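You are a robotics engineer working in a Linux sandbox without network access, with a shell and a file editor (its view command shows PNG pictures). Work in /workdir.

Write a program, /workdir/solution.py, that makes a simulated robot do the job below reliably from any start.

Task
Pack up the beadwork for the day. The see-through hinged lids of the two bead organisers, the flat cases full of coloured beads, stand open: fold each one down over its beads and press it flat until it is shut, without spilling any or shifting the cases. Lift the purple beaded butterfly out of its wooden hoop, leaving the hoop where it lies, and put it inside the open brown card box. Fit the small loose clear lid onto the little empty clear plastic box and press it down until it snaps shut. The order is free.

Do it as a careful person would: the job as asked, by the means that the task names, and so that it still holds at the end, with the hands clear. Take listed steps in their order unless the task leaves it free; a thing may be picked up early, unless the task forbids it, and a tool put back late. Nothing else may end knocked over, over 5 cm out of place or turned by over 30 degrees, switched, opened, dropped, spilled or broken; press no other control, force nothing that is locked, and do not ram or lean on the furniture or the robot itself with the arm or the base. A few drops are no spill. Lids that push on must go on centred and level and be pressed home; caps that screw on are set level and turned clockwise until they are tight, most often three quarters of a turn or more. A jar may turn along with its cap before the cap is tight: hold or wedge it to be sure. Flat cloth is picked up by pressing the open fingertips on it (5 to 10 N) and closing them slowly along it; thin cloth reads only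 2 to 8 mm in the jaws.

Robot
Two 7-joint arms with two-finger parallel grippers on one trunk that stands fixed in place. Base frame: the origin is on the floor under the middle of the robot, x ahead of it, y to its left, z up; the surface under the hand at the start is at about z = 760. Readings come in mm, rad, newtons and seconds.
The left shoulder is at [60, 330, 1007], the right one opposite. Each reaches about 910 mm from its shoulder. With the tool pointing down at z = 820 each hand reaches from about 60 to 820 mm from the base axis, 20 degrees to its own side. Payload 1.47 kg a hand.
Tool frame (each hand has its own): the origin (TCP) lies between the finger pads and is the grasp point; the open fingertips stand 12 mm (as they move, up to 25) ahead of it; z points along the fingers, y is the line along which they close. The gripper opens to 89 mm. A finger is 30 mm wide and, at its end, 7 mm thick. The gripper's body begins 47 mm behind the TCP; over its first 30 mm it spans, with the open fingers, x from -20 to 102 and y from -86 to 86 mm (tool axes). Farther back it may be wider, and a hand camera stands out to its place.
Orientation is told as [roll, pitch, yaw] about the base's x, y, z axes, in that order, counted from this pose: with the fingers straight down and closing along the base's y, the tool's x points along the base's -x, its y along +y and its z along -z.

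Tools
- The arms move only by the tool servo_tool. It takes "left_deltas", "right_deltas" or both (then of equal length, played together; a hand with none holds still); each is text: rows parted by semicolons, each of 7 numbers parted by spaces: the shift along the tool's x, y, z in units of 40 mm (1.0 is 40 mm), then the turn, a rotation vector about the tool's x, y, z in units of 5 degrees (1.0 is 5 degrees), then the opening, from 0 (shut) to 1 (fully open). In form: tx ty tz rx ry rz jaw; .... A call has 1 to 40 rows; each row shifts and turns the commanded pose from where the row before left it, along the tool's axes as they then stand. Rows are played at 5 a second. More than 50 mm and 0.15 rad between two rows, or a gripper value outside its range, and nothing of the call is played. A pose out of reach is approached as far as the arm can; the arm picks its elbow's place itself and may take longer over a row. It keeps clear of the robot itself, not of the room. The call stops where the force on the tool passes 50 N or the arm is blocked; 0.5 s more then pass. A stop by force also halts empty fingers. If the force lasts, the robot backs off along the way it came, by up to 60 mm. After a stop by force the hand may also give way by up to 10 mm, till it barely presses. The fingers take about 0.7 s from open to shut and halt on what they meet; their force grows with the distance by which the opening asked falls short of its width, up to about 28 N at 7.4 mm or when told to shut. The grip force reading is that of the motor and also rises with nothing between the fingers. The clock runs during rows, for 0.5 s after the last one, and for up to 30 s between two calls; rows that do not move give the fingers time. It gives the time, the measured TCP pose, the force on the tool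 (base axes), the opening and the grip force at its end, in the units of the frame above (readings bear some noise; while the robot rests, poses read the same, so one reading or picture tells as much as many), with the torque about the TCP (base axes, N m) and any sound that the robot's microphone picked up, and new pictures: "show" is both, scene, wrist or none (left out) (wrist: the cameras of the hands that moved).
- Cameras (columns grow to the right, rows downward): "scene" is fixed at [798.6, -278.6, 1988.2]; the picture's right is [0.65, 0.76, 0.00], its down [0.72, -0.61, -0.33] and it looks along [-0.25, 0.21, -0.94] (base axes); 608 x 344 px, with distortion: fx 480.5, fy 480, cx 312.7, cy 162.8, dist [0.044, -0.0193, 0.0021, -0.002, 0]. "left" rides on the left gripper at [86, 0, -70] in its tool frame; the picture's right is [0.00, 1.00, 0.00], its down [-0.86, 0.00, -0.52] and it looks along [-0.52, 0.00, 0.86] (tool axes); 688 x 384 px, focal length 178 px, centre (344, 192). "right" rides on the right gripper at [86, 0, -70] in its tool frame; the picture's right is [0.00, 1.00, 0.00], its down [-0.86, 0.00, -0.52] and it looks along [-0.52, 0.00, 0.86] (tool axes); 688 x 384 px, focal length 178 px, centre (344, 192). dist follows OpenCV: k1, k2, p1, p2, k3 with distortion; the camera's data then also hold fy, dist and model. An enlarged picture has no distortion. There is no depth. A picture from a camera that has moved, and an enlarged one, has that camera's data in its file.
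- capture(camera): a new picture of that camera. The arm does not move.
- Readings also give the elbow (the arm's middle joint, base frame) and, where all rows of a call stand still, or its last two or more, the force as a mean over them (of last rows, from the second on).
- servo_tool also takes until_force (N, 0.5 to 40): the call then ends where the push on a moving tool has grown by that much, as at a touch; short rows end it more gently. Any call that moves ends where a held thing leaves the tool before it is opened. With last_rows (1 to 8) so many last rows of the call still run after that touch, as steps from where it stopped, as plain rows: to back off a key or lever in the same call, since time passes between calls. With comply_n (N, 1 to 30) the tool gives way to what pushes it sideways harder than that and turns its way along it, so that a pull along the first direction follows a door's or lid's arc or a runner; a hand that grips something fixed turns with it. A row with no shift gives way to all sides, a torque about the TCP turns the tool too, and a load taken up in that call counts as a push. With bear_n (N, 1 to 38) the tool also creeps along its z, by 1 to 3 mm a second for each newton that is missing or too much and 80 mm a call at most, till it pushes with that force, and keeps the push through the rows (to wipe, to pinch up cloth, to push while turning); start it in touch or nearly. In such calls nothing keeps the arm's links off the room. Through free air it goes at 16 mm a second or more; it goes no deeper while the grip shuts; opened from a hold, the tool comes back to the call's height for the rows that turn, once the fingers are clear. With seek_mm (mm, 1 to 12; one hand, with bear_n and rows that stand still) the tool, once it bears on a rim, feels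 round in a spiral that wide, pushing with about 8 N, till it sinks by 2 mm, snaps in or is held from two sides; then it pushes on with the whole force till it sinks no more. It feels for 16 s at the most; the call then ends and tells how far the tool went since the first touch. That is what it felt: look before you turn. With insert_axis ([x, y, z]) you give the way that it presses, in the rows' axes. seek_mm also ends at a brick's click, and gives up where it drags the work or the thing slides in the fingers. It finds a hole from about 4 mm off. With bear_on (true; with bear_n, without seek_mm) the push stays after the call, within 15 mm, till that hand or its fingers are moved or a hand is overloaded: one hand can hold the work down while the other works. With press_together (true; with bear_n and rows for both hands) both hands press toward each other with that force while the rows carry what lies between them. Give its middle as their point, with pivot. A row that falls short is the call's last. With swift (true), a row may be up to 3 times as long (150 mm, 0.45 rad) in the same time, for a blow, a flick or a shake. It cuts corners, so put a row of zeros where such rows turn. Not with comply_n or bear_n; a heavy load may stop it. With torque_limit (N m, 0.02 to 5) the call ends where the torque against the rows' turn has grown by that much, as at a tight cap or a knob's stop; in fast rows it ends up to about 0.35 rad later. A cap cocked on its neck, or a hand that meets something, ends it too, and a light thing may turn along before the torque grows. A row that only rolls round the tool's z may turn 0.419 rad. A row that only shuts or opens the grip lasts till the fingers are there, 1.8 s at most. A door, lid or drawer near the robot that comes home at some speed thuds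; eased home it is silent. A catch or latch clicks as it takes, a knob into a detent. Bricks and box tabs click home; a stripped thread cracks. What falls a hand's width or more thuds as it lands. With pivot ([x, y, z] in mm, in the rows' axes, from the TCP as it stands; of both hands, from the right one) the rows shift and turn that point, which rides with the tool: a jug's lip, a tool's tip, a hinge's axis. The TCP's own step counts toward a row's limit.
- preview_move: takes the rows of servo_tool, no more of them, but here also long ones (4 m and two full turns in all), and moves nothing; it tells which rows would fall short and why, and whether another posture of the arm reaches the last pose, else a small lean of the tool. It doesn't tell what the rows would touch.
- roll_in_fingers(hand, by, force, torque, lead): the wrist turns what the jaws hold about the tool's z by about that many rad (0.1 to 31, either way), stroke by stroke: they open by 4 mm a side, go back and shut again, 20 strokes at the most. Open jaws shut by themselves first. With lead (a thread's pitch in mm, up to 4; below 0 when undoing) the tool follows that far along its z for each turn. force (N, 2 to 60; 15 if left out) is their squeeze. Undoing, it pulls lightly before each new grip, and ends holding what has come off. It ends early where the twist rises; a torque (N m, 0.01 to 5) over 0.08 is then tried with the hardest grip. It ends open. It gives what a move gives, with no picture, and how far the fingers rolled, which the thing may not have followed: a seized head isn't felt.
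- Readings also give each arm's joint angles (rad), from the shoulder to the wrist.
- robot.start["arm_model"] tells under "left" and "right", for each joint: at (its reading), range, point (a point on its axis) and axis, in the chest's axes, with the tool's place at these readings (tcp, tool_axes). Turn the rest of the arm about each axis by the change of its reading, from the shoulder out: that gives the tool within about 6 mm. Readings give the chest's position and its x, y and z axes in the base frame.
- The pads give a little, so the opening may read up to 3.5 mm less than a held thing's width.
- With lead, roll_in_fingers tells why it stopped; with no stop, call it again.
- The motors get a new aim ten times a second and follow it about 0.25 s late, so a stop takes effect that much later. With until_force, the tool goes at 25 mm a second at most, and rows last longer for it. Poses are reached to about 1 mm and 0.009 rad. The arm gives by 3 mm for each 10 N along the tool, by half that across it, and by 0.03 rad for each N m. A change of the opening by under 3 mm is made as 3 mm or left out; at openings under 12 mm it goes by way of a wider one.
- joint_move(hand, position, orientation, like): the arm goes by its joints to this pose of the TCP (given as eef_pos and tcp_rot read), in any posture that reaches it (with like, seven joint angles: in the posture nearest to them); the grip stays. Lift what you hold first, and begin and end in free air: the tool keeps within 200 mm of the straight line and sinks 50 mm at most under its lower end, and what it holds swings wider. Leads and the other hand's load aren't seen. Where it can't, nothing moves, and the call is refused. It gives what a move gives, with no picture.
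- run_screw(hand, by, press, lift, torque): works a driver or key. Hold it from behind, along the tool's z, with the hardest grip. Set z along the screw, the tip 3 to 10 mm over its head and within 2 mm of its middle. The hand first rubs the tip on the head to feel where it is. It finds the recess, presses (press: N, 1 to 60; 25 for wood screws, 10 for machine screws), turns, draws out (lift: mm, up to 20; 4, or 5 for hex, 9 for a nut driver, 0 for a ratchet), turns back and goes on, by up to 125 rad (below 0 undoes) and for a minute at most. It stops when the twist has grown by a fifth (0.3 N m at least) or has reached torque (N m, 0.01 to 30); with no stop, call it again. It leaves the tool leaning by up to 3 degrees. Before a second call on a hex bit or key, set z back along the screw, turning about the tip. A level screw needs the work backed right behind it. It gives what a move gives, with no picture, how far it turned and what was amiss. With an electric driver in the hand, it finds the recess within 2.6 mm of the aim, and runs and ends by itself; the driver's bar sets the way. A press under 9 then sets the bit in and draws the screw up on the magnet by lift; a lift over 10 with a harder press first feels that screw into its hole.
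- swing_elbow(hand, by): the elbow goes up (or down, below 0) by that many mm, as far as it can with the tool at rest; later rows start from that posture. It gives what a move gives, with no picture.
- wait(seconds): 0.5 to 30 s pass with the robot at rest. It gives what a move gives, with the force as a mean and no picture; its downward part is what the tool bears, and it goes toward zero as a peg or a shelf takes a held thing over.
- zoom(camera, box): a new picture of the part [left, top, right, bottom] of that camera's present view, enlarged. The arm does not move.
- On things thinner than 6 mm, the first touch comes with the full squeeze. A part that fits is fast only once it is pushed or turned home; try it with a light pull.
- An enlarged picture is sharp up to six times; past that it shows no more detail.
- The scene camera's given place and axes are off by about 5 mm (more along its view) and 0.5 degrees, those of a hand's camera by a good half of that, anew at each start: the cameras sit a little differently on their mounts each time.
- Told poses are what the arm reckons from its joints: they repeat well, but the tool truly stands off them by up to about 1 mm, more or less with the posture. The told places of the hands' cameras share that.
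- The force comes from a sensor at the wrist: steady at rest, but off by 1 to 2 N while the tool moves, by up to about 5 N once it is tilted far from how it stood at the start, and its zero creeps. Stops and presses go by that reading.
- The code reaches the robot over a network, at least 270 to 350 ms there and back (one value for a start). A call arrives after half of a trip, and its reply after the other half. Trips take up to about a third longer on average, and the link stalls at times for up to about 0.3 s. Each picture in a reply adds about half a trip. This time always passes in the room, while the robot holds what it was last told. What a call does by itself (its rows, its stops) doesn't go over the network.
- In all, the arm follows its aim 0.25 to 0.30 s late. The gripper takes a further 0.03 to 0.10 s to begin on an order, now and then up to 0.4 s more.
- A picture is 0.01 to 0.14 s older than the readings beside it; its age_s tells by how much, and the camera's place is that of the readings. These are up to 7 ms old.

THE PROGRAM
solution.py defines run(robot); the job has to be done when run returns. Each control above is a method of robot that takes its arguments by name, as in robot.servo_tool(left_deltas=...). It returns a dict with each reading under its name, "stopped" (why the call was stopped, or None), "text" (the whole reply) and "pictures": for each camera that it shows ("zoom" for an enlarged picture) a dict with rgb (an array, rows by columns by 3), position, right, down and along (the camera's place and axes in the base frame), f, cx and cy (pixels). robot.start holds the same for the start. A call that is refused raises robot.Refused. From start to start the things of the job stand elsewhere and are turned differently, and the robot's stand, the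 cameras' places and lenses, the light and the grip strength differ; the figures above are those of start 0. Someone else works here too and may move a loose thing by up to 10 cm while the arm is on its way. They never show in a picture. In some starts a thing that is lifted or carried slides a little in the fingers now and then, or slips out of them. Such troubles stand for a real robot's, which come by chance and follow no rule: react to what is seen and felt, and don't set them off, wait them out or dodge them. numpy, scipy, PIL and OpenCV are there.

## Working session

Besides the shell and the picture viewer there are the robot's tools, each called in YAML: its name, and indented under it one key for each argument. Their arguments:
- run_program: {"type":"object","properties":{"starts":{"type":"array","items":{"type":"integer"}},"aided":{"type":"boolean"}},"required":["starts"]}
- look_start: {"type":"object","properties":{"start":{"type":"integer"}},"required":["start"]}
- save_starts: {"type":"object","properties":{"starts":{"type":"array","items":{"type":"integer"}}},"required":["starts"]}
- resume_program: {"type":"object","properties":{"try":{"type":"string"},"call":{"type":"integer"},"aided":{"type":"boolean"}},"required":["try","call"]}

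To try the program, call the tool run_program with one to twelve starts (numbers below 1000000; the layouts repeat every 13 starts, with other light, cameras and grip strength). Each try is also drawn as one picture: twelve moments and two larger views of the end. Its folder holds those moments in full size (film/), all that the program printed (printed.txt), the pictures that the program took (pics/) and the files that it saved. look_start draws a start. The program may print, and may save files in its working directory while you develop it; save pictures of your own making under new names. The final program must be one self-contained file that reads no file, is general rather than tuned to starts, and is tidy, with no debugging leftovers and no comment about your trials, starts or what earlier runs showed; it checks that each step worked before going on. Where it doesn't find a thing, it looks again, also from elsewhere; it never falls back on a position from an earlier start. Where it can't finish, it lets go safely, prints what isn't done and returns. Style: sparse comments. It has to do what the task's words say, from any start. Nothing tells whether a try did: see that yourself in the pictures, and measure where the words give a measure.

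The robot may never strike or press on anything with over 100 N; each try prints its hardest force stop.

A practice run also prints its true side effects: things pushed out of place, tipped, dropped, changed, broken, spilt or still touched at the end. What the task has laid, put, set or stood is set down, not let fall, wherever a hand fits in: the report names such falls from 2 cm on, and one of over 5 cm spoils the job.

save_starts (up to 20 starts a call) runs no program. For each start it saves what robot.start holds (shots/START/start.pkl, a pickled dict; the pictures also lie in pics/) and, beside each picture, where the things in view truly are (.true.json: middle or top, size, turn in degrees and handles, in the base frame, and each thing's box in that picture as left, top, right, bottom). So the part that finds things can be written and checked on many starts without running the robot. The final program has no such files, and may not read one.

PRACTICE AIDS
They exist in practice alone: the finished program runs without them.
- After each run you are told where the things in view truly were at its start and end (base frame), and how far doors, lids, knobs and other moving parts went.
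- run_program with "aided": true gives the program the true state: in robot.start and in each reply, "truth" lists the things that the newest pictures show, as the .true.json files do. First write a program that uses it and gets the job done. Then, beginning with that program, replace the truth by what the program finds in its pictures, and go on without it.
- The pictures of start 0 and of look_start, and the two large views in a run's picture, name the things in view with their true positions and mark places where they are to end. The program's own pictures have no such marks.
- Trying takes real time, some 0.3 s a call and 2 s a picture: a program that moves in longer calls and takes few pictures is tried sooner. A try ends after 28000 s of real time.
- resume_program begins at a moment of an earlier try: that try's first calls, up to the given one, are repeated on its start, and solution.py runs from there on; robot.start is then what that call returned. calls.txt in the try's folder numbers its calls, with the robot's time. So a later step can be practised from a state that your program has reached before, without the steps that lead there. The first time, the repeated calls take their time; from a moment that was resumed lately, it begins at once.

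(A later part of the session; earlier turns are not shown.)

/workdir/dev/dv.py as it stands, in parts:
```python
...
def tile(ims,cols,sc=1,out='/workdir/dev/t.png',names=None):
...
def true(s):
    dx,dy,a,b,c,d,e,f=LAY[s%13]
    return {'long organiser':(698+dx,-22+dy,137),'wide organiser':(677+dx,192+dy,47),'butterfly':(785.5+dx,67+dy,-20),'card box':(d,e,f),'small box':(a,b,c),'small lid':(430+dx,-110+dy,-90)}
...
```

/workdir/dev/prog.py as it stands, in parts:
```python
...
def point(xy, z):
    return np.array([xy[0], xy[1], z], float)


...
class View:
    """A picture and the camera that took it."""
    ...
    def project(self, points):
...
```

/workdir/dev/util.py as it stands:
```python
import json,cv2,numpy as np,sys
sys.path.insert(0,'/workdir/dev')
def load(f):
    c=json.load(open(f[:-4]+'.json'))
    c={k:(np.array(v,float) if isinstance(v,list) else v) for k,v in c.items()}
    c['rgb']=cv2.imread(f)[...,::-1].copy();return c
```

run_program:
  starts: [207,208,209,210,211,212]

```text
start 207: the program ran to its end; ended at 391 s after 191 calls; force stops 0; side effects: none; picture: runs/053_start207/film.png
truly, at the start (base frame, mm): cut bead organiser lid middle [659.0, -113.0, 831.0], turned to 91.0 degrees (shut 0.0, open 180.0); seed bead organiser lid middle [626.0, 189.0, 846.0], turned to 91.0 degrees (shut 0.0, open 180.0); beaded felt butterfly middle [778.0, 15.0, 777.0], turned -90.0 degrees; brown gift box top [285.0, 175.0, 761.0], turned -151.0 degrees; small findings box middle [377.0, -219.0, 769.0], turned 34.0 degrees; small findings box lid middle [430.0, -160.0, 763.0], turned -90.0 degrees; brown gift box middle [285.0, 175.0, 777.0], turned -151.0 degrees; tailor's chalk middle [562.0, -294.0, 763.0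], turned -55.0 degrees; cut bead organiser middle [698.0, -72.0, 775.0], turned 137.0 degrees
truly, at the end (base frame, mm): cut bead organiser lid middle [697.0, -73.0, 786.0], turned to -0.0 degrees (shut 0.0, open 180.0); seed bead organiser lid middle [679.0, 140.0, 786.0], turned to -0.0 degrees (shut 0.0, open 180.0); beaded felt butterfly middle [295.0, 165.0, 764.0], turned -19.0 degrees; brown gift box top [284.0, 175.0, 761.0], turned -151.0 degrees; small findings box middle [377.0, -221.0, 769.0], turned 34.0 degrees; spray bottle trigger middle [348.0, -747.0, 935.0], turned to -0.0 degrees (shut 0.0, open 20.0); spray bottle middle [385.0, -747.0, 870.0], turned 0.0 degrees; order card middle [245.0, -625.0, 760.0], turned -93.0 degrees; brown gift box lid middle [370.0, -630.0, 767.0], turned -90.0 degrees; rubber stamp middle [255.0, -740.0, 799.0], turned -10.0 degrees; lilac floss skein middle [306.0, 774.0, 768.0], turned -101.0 degrees; coral floss skein middle [495.0, 512.0, 767.0], turned -92.0 degrees; ink pad middle [249.0, -832.0, 766.0], turned -90.0 degrees; ink pad lid middle [323.0, -832.0, 762.0], turned to 180.0 degrees (shut 0.0, open 180.0); teal floss skein middle [519.0, 510.0, 767.0], turned -89.0 degrees
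truly, parts that move: cut bead organiser lid turns from 0 (shut) to 180 (open) degrees: 91 at the start, -0 to 91 on the way, -0 at the end; seed bead organiser lid turns from 0 (shut) to 180 (open) degrees: 91 at the start, -0 to 91 on the way, -0 at the end; spray bottle trigger turns from 0 (shut) to 20 (open) degrees: -0 at the start, -0 to -0 on the way, -0 at the end; ink pad lid turns from 0 (shut) to 180 (open) degrees: 180 at the start, 180 to 180 on the way, 180 at the end; iron heat dial turns from 0 (shut) to 270 (open) degrees: 0 at the start, 0 to 0 on the way, 0 at the end; bead spinner power button slides from 0 (shut) to 2 (open) mm: -0 at the start, -0 to -0 on the way, -0 at the end; embroidery hoop thumbscrew turns from 0 (shut) to 1440 (open) degrees: -0 at the start, -0 to -0 on the way, 0 at the end; light box power button slides from 0 (shut) to 2 (open) mm: -0 at the start, -0 to -0 on the way, -0 at the end
Trying to put the butterfly in the card box: the fingers missed the butterfly.
All done.

start 208: the program ran to its end; ended at 419 s after 209 calls; force stops 0; side effects: none; picture: runs/053_start208/film.png
truly, at the start (base frame, mm): cut bead organiser lid middle [709.0, -113.0, 831.0], turned to 91.0 degrees (shut 0.0, open 180.0); seed bead organiser lid middle [676.0, 189.0, 846.0], turned to 91.0 degrees (shut 0.0, open 180.0); beaded felt butterfly middle [828.0, 15.0, 777.0], turned -90.0 degrees; brown gift box top [312.0, 259.0, 761.0], turned 69.0 degrees; small findings box middle [306.0, 87.0, 769.0], turned 149.0 degrees; spray bottle trigger middle [398.0, -747.0, 935.0], turned to -0.0 degrees (shut 0.0, open 20.0); spray bottle middle [435.0, -747.0, 870.0], turned 0.0 degrees; brown gift box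 lid middle [420.0, -630.0, 767.0], turned -90.0 degrees; rubber stamp middle [305.0, -740.0, 799.0], turned -10.0 degrees; iron heat dial middle [715.0, -670.0, 844.0], turned to 0.0 degrees (shut 0.0, open 270.0); brown gift box middle [312.0, 259.0, 777.0], turned 69.0 degrees; order card middle [295.0, -625.0, 760.0], turned -93.0 degrees; ink pad lid middle [373.0, -832.0, 762.0], turned to 180.0 degrees (shut 0.0, open 180.0); hand vacuum power button middle [744.0, -832.0, 912.0], slid to -0.0 (shut 0.0, open 2.0); iron middle [700.0, -670.0, 841.0], turned 0.0 degrees; ink pad middle [299.0, -832.0, 766.0], turned -90.0 degrees
truly, at the end (base frame, mm): cut bead organiser lid middle [747.0, -73.0, 786.0], turned to -0.0 degrees (shut 0.0, open 180.0); seed bead organiser lid middle [728.0, 140.0, 786.0], turned to -0.0 degrees (shut 0.0, open 180.0); beaded felt butterfly middle [318.0, 257.0, 764.0], turned 24.0 degrees; brown gift box top [311.0, 259.0, 761.0], turned 70.0 degrees; small findings box middle [307.0, 88.0, 769.0], turned 149.0 degrees; spray bottle trigger middle [398.0, -747.0, 935.0], turned to -0.0 degrees (shut 0.0, open 20.0); order card middle [295.0, -625.0, 760.0], turned -93.0 degrees; rubber stamp middle [305.0, -740.0, 799.0], turned -10.0 degrees; spray bottle middle [435.0, -747.0, 870.0], turned 0.0 degrees; brown gift box lid middle [420.0, -630.0, 767.0], turned -90.0 degrees; lilac floss skein middle [356.0, 774.0, 768.0], turned -101.0 degrees; ink pad middle [299.0, -832.0, 766.0], turned -90.0 degrees
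truly, parts that move: cut bead organiser lid turns from 0 (shut) to 180 (open) degrees: 91 at the start, -0 to 91 on the way, -0 at the end; seed bead organiser lid turns from 0 (shut) to 180 (open) degrees: 91 at the start, -0 to 91 on the way, -0 at the end; spray bottle trigger turns from 0 (shut) to 20 (open) degrees: -0 at the start, -0 to -0 on the way, -0 at the end; iron heat dial turns from 0 (shut) to 270 (open) degrees: 0 at the start, 0 to 0 on the way, 0 at the end; ink pad lid turns from 0 (shut) to 180 (open) degrees: 180 at the start, 180 to 180 on the way, 180 at the end; hand vacuum power button slides from 0 (shut) to 2 (open) mm: -0 at the start, -0 to -0 on the way, -0 at the end; embroidery hoop thumbscrew turns from 0 (shut) to 1440 (open) degrees: -0 at the start, -0 to -0 on the way, 0 at the end; light box power button slides from 0 (shut) to 2 (open) mm: -0 at the start, -0 to -0 on the way, -0 at the end
Trying to snap the small lid on: the small lid slipped out.
All done.

start 209: the program ran to its end; ended at 340 s after 166 calls; force stops 0; side effects: none; picture: runs/053_start209/film.png
truly, at the start (base frame, mm): cut bead organiser lid middle [659.0, -113.0, 831.0], turned to 91.0 degrees (shut 0.0, open 180.0); seed bead organiser lid middle [626.0, 189.0, 846.0], turned to 91.0 degrees (shut 0.0, open 180.0); beaded felt butterfly middle [778.0, 15.0, 777.0], turned -90.0 degrees; brown gift box top [302.0, 291.0, 761.0], turned -11.0 degrees; small findings box middle [335.0, -69.0, 769.0], turned -35.0 degrees; small findings box lid middle [430.0, -160.0, 763.0], turned -90.0 degrees; brown gift box middle [302.0, 291.0, 777.0], turned -11.0 degrees; tailor's chalk middle [562.0, -294.0, 763.0], turned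 -55.0 degrees; seed bead organiser middle [679.0, 140.0, 775.0], turned 47.0 degrees; black felt sheet middle [674.0, 52.0, 764.0], turned -90.0 degrees; cut bead organiser middle [698.0, -72.0, 775.0], turned 137.0 degrees; grid mat middle [708.0, 50.0, 761.0], turned -90.0 degrees
truly, at the end (base frame, mm): cut bead organiser lid middle [697.0, -73.0, 786.0], turned to -0.0 degrees (shut 0.0, open 180.0); seed bead organiser lid middle [679.0, 140.0, 786.0], turned to -0.0 degrees (shut 0.0, open 180.0); beaded felt butterfly middle [302.0, 302.0, 764.0], turned 122.0 degrees; brown gift box top [302.0, 291.0, 761.0], turned -11.0 degrees; small findings box middle [333.0, -70.0, 769.0], turned -36.0 degrees; spray bottle trigger middle [348.0, -747.0, 935.0], turned to -0.0 degrees (shut 0.0, open 20.0); spray bottle middle [385.0, -747.0, 870.0], turned 0.0 degrees; order card middle [245.0, -625.0, 760.0], turned -93.0 degrees; brown gift box lid middle [370.0, -630.0, 767.0], turned -90.0 degrees; rubber stamp middle [255.0, -740.0, 799.0], turned -10.0 degrees; lilac floss skein middle [306.0, 774.0, 768.0], turned -101.0 degrees; coral floss skein middle [495.0, 512.0, 767.0], turned -92.0 degrees; ink pad middle [249.0, -832.0, 766.0], turned -90.0 degrees; ink pad lid middle [323.0, -832.0, 762.0], turned to 180.0 degrees (shut 0.0, open 180.0); teal floss skein middle [519.0, 510.0, 767.0], turned -89.0 degrees
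truly, parts that move: cut bead organiser lid turns from 0 (shut) to 180 (open) degrees: 91 at the start, -0 to 91 on the way, -0 at the end; seed bead organiser lid turns from 0 (shut) to 180 (open) degrees: 91 at the start, -0 to 91 on the way, -0 at the end; spray bottle trigger turns from 0 (shut) to 20 (open) degrees: -0 at the start, -0 to -0 on the way, -0 at the end; ink pad lid turns from 0 (shut) to 180 (open) degrees: 180 at the start, 180 to 180 on the way, 180 at the end; iron heat dial turns from 0 (shut) to 270 (open) degrees: 0 at the start, 0 to 0 on the way, 0 at the end; bead spinner power button slides from 0 (shut) to 2 (open) mm: -0 at the start, -0 to -0 on the way, -0 at the end; embroidery hoop thumbscrew turns from 0 (shut) to 1440 (open) degrees: -0 at the start, -0 to -0 on the way, 0 at the end; light box power button slides from 0 (shut) to 2 (open) mm: -0 at the start, -0 to -0 on the way, -0 at the end
All done.

start 210: the program ran to its end; ended at 355 s after 179 calls; force stops 0; side effects: none; picture: runs/053_start210/film.png
truly, at the start (base frame, mm): cut bead organiser lid middle [659.0, -63.0, 831.0], turned to 91.0 degrees (shut 0.0, open 180.0); seed bead organiser lid middle [626.0, 239.0, 846.0], turned to 91.0 degrees (shut 0.0, open 180.0); beaded felt butterfly middle [778.0, 65.0, 777.0], turned -90.0 degrees; brown gift box top [377.0, 292.0, 761.0], turned -80.0 degrees; small findings box middle [336.0, -181.0, 769.0], turned -19.0 degrees; small findings box lid middle [430.0, -110.0, 763.0], turned -90.0 degrees; tailor's chalk middle [562.0, -243.0, 763.0], turned -55.0 degrees; cut bead organiser middle [698.0, -22.0, 775.0], turned 137.0 degrees; brown gift box middle [377.0, 292.0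, 777.0], turned -80.0 degrees
truly, at the end (base frame, mm): cut bead organiser lid middle [697.0, -23.0, 786.0], turned to -0.0 degrees (shut 0.0, open 180.0); seed bead organiser lid middle [679.0, 190.0, 786.0], turned to -0.0 degrees (shut 0.0, open 180.0); beaded felt butterfly middle [370.0, 290.0, 764.0], turned -128.0 degrees; brown gift box top [378.0, 292.0, 761.0], turned -80.0 degrees; small findings box middle [335.0, -183.0, 769.0], turned -19.0 degrees; spray bottle trigger middle [348.0, -697.0, 935.0], turned to -0.0 degrees (shut 0.0, open 20.0); spray bottle middle [385.0, -697.0, 870.0], turned 0.0 degrees; rubber stamp middle [255.0, -690.0, 799.0], turned -10.0 degrees; order card middle [245.0, -575.0, 760.0], turned -93.0 degrees; brown gift box lid middle [370.0, -580.0, 767.0], turned -90.0 degrees; ink pad middle [249.0, -782.0, 766.0], turned -90.0 degrees; ink pad lid middle [323.0, -782.0, 762.0], turned to 180.0 degrees (shut 0.0, open 180.0); coral floss skein middle [495.0, 562.0, 767.0], turned -92.0 degrees; lilac floss skein middle [306.0, 824.0, 768.0], turned -101.0 degrees; teal floss skein middle [519.0, 560.0, 767.0], turned -89.0 degrees
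truly, parts that move: cut bead organiser lid turns from 0 (shut) to 180 (open) degrees: 91 at the start, -0 to 91 on the way, -0 at the end; seed bead organiser lid turns from 0 (shut) to 180 (open) degrees: 91 at the start, -0 to 91 on the way, -0 at the end; ink pad lid turns from 0 (shut) to 180 (open) degrees: 180 at the start, 180 to 180 on the way, 180 at the end; iron heat dial turns from 0 (shut) to 270 (open) degrees: 0 at the start, 0 to 0 on the way, 0 at the end; hand vacuum power button slides from 0 (shut) to 2 (open) mm: -0 at the start, -0 to -0 on the way, -0 at the end; embroidery hoop thumbscrew turns from 0 (shut) to 1440 (open) degrees: -0 at the start, -0 to -0 on the way, 0 at the end; light box power button slides from 0 (shut) to 2 (open) mm: -0 at the start, -0 to -0 on the way, -0 at the end; spray bottle trigger turns from 0 (shut) to 20 (open) degrees: -0 at the start, -0 to -0 on the way, -0 at the end
All done.

start 211: the program ran to its end; ended at 396 s after 206 calls; force stops 0; side effects: none; picture: runs/053_start211/film.png
truly, at the start (base frame, mm): cut bead organiser lid middle [709.0, -163.0, 831.0], turned to 91.0 degrees (shut 0.0, open 180.0); seed bead organiser lid middle [676.0, 139.0, 846.0], turned to 91.0 degrees (shut 0.0, open 180.0); beaded felt butterfly middle [828.0, -35.0, 777.0], turned -90.0 degrees; brown gift box top [408.0, 25.0, 761.0], turned 169.0 degrees; small findings box middle [288.0, -244.0, 769.0], turned 39.0 degrees; small findings box lid middle [480.0, -210.0, 763.0], turned -90.0 degrees; brown gift box middle [408.0, 25.0, 777.0], turned 169.0 degrees; tailor's chalk middle [612.0, -344.0, 763.0], turned -55.0 degrees; seed bead organiser middle [729.0, 90.0, 775.0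], turned 47.0 degrees; black felt sheet middle [724.0, 2.0, 764.0], turned -90.0 degrees; cut bead organiser middle [748.0, -122.0, 775.0], turned 137.0 degrees; grid mat middle [758.0, 0.0, 761.0], turned -90.0 degrees
truly, at the end (base frame, mm): cut bead organiser lid middle [748.0, -123.0, 786.0], turned to -0.0 degrees (shut 0.0, open 180.0); seed bead organiser lid middle [729.0, 90.0, 786.0], turned to -0.0 degrees (shut 0.0, open 180.0); beaded felt butterfly middle [414.0, 26.0, 764.0], turned -105.0 degrees; brown gift box top [411.0, 24.0, 761.0], turned 169.0 degrees; small findings box middle [288.0, -241.0, 769.0], turned 39.0 degrees; order card middle [295.0, -675.0, 760.0], turned -93.0 degrees; rubber stamp middle [305.0, -790.0, 799.0], turned -10.0 degrees; brown gift box lid middle [420.0, -680.0, 767.0], turned -90.0 degrees
truly, parts that move: cut bead organiser lid turns from 0 (shut) to 180 (open) degrees: 91 at the start, -0 to 91 on the way, -0 at the end; seed bead organiser lid turns from 0 (shut) to 180 (open) degrees: 91 at the start, -0 to 91 on the way, -0 at the end; iron heat dial turns from 0 (shut) to 270 (open) degrees: 0 at the start, 0 to 0 on the way, 0 at the end; embroidery hoop thumbscrew turns from 0 (shut) to 1440 (open) degrees: -0 at the start, -0 to -0 on the way, 0 at the end; light box power button slides from 0 (shut) to 2 (open) mm: -0 at the start, -0 to -0 on the way, -0 at the end
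Trying to put the butterfly in the card box: the butterfly slipped out.
All done.

start 212: the program ran to its end; ended at 432 s after 221 calls; force stops 0; side effects: none; picture: runs/053_start212/film.png
truly, at the start (base frame, mm): cut bead organiser lid middle [659.0, -113.0, 831.0], turned to 91.0 degrees (shut 0.0, open 180.0); seed bead organiser lid middle [626.0, 189.0, 846.0], turned to 91.0 degrees (shut 0.0, open 180.0); beaded felt butterfly middle [778.0, 15.0, 777.0], turned -90.0 degrees; brown gift box top [272.0, 135.0, 761.0], turned 109.0 degrees; small findings box middle [329.0, -144.0, 769.0], turned -176.0 degrees; brown gift box middle [272.0, 135.0, 777.0], turned 109.0 degrees; small findings box lid middle [430.0, -160.0, 763.0], turned -90.0 degrees; seed bead organiser middle [679.0, 140.0, 775.0], turned 47.0 degrees; black felt sheet middle [674.0, 52.0, 764.0], turned -90.0 degrees; coral floss skein middle [495.0, 512.0, 767.0], turned -92.0 degrees; teal floss skein middle [519.0, 510.0, 767.0], turned -89.0 degrees; tailor's chalk middle [562.0, -294.0, 763.0], turned -55.0 degrees; yellow floss skein middle [543.0, 508.0, 767.0], turned -90.0 degrees; floss tray middle [545.0, 510.0, 771.0], turned -90.0 degrees
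truly, at the end (base frame, mm): cut bead organiser lid middle [697.0, -73.0, 786.0], turned to -0.0 degrees (shut 0.0, open 180.0); seed bead organiser lid middle [679.0, 140.0, 786.0], turned to -0.0 degrees (shut 0.0, open 180.0); beaded felt butterfly middle [274.0, 134.0, 764.0], turned -167.0 degrees; brown gift box top [272.0, 135.0, 761.0], turned 109.0 degrees; small findings box middle [328.0, -146.0, 769.0], turned -176.0 degrees; spray bottle trigger middle [348.0, -747.0, 935.0], turned to -0.0 degrees (shut 0.0, open 20.0); spray bottle middle [385.0, -747.0, 870.0], turned 0.0 degrees; order card middle [245.0, -625.0, 760.0], turned -93.0 degrees; brown gift box lid middle [370.0, -630.0, 767.0], turned -90.0 degrees; rubber stamp middle [255.0, -740.0, 799.0], turned -10.0 degrees; lilac floss skein middle [306.0, 774.0, 768.0], turned -101.0 degrees; coral floss skein middle [495.0, 512.0, 767.0], turned -92.0 degrees; ink pad middle [249.0, -832.0, 766.0], turned -90.0 degrees; teal floss skein middle [519.0, 510.0, 767.0], turned -89.0 degrees; ink pad lid middle [323.0, -832.0, 762.0], turned to 180.0 degrees (shut 0.0, open 180.0)
truly, parts that move: cut bead organiser lid turns from 0 (shut) to 180 (open) degrees: 91 at the start, -0 to 91 on the way, -0 at the end; seed bead organiser lid turns from 0 (shut) to 180 (open) degrees: 91 at the start, -0 to 91 on the way, -0 at the end; spray bottle trigger turns from 0 (shut) to 20 (open) degrees: -0 at the start, -0 to -0 on the way, -0 at the end; ink pad lid turns from 0 (shut) to 180 (open) degrees: 180 at the start, 180 to 180 on the way, 180 at the end; iron heat dial turns from 0 (shut) to 270 (open) degrees: 0 at the start, 0 to 0 on the way, 0 at the end; bead spinner power button slides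 from 0 (shut) to 2 (open) mm: -0 at the start, -0 to -0 on the way, -0 at the end; embroidery hoop thumbscrew turns from 0 (shut) to 1440 (open) degrees: -0 at the start, -0 to -0 on the way, 0 at the end
Trying to snap the small lid on: the small lid slipped out.
Trying to put the butterfly in the card box: the butterfly slipped out.
All done.
```

View /workdir/runs/052_start205/film.png

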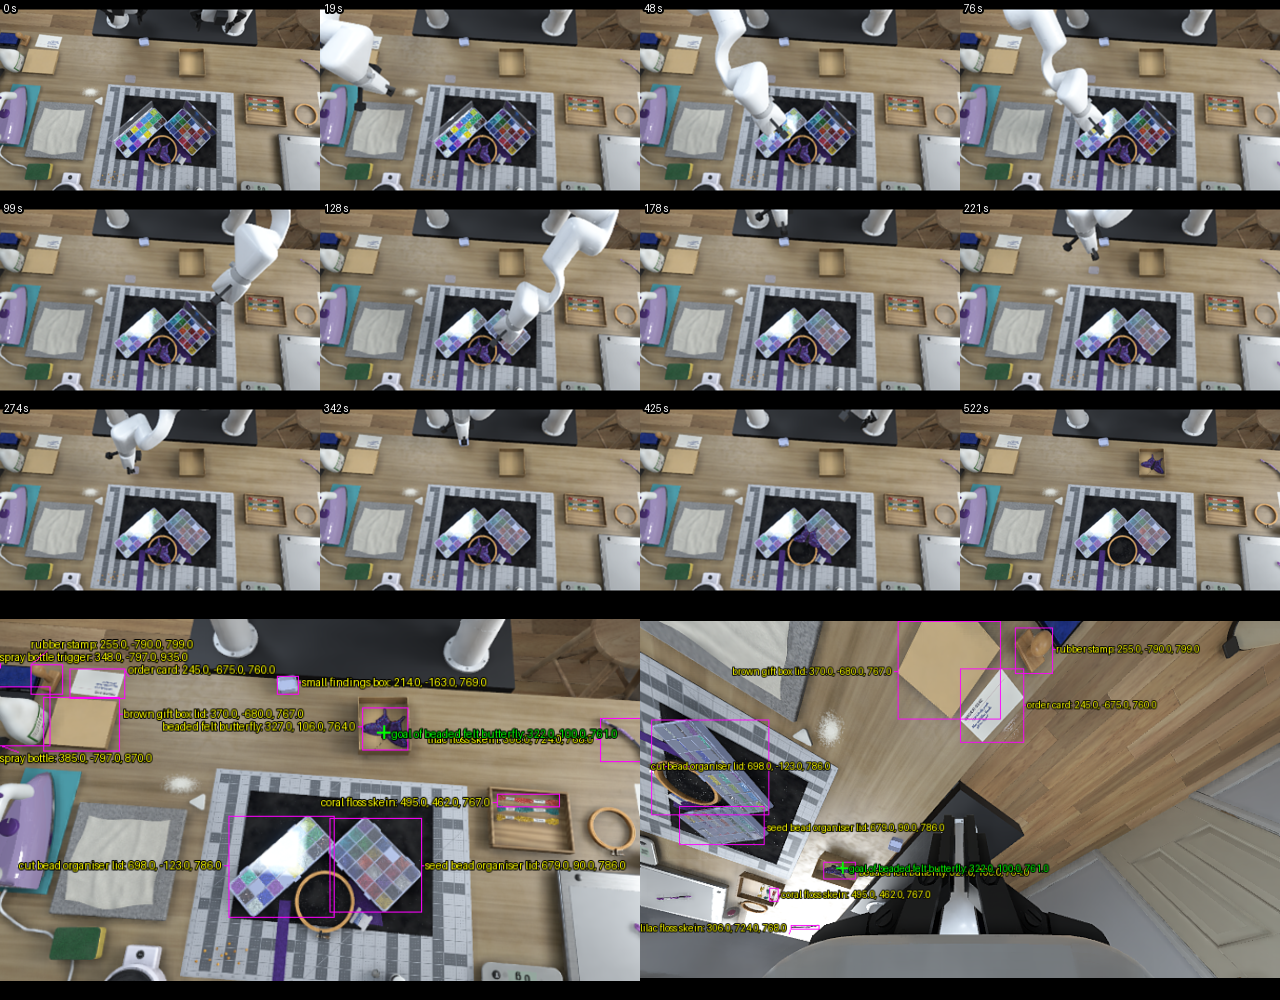

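```bash
cd /workdir && ls runs/052_start205 runs/052_start205/film | head -40; ls runs/052_start205/pics | tail -5; grep -c . runs/052_start205/calls.txt; tail -3 runs/052_start205/calls.txt | cut -c1-200; for d in runs/05[23]_start2*; do echo $d $(grep -ci snap $d/calls.txt); done
```

```text
runs/052_start205:
calls.txt
film
film.png
pics
printed.txt
solution.py

runs/052_start205/film:
00_0s.png
01_19s.png
02_48s.png
03_76s.png
04_99s.png
05_128s.png
06_178s.png
07_221s.png
08_274s.png
09_342s.png
10_425s.png
11_522s.png
320_zoom.png
323_zoom.json
323_zoom.png
326_zoom.json
326_zoom.png
284
282 516.2 s wait
283 516.6 s zoom
284 521.8 s servo_tool
runs/052_start200 0
runs/052_start201 0
runs/052_start202 0
runs/052_start203 0
runs/052_start204 0
runs/052_start205 0
runs/052_start206 0
runs/053_start207 0
runs/053_start208 0
runs/053_start209 0
runs/053_start210 0
runs/053_start211 0
runs/053_start212 0
```

```bash
cd /workdir && cat > dev/ends.py <<'E'
import sys,glob,json,cv2,numpy as np
sys.path.insert(0,'/workdir/dev')
from dv import *
from util import load
ims=[];names=[]
for d in sorted(sum([glob.glob(f'/workdir/runs/{a}_start*') for a in sys.argv[1:]],[]),key=lambda s:int(s.split('start')[1])):
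    s=int(d.split('start')[1]);t=true(s)
    zs=sorted(glob.glob(d+'/pics/*_zoom.png'),key=lambda f:int(f.split('/')[-1].split('_')[0]))
    im=cv2.imread(zs[-1])[...,::-1]
    a=cv2.resize(im,(300,168),interpolation=cv2.INTER_AREA)
    sc=sorted(glob.glob(d+'/pics/*_scene.png'))[0]
    v=View(load(sc));end=cv2.imread(sorted(glob.glob(d+'/film/*.png'))[-1])[...,::-1]
    k=end.shape[1]/v.rgb.shape[1]
    u=v.project(point(t['small box'][:2],775))*k
    def crop(i,u): return cv2.resize(cv2.getRectSubPix(np.ascontiguousarray(i),(36,28),(float(u[0]),float(u[1]))),(108,84),interpolation=cv2.INTER_CUBIC)
    st=cv2.imread(sorted(glob.glob(d+'/film/*.png'))[0])[...,::-1]
    ims.append(np.hstack([a,np.vstack([crop(st,u),crop(end,u)])]));names.append(s)
tile(ims,4,1,names=names)
E
python3 dev/ends.py 052 053
```

```text
(no output)
```

View /workdir/dev/t.png

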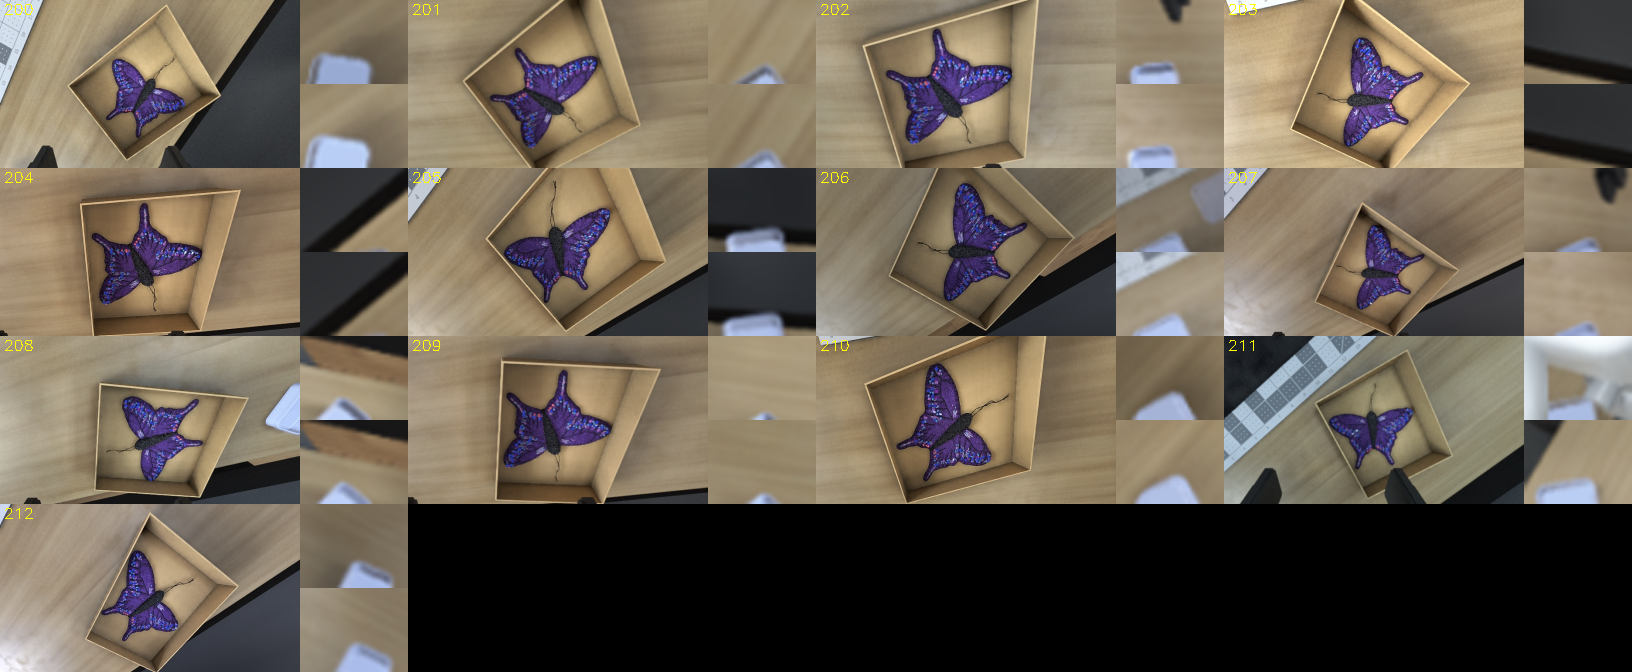

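```bash
cd /workdir && python3 - <<'E'
import cv2,glob
print(cv2.imread(glob.glob('runs/052_start205/film/11*')[0]).shape, cv2.imread(sorted(glob.glob('runs/052_start205/pics/*_scene.png'))[0]).shape)
E
cat > dev/ends2.py <<'E'
import sys,glob,json,cv2,numpy as np
sys.path.insert(0,'/workdir/dev')
from dv import *
from util import load
ims=[];names=[]
for d in sorted(sum([glob.glob(f'/workdir/runs/{a}_start*') for a in sys.argv[1:]],[]),key=lambda s:int(s.split('start')[1])):
    s=int(d.split('start')[1]);t=true(s)
    v=View(load(sorted(glob.glob(d+'/pics/*_scene.png'))[0]))
    fs=sorted(glob.glob(d+'/film/*.png'));st,end=[cv2.imread(f)[...,::-1] for f in (fs[0],fs[-1])]
    off=np.array([0,(end.shape[0]-v.rgb.shape[0])/2])
    def crop(i,n,z):
        u=v.project(point(t[n][:2],z))+off
        return cv2.resize(cv2.getRectSubPix(np.ascontiguousarray(i),(34,30),(float(u[0]),float(u[1]))),(102,90),interpolation=cv2.INTER_CUBIC)
    ims.append(np.vstack([np.hstack([crop(i,'small box',770),crop(i,'small lid',763)]) for i in (st,end)]));names.append(s)
tile(ims,7,1,names=names)
E
python3 dev/ends2.py 052 053
```

```text
(400, 640, 3) (344, 608, 3)
```

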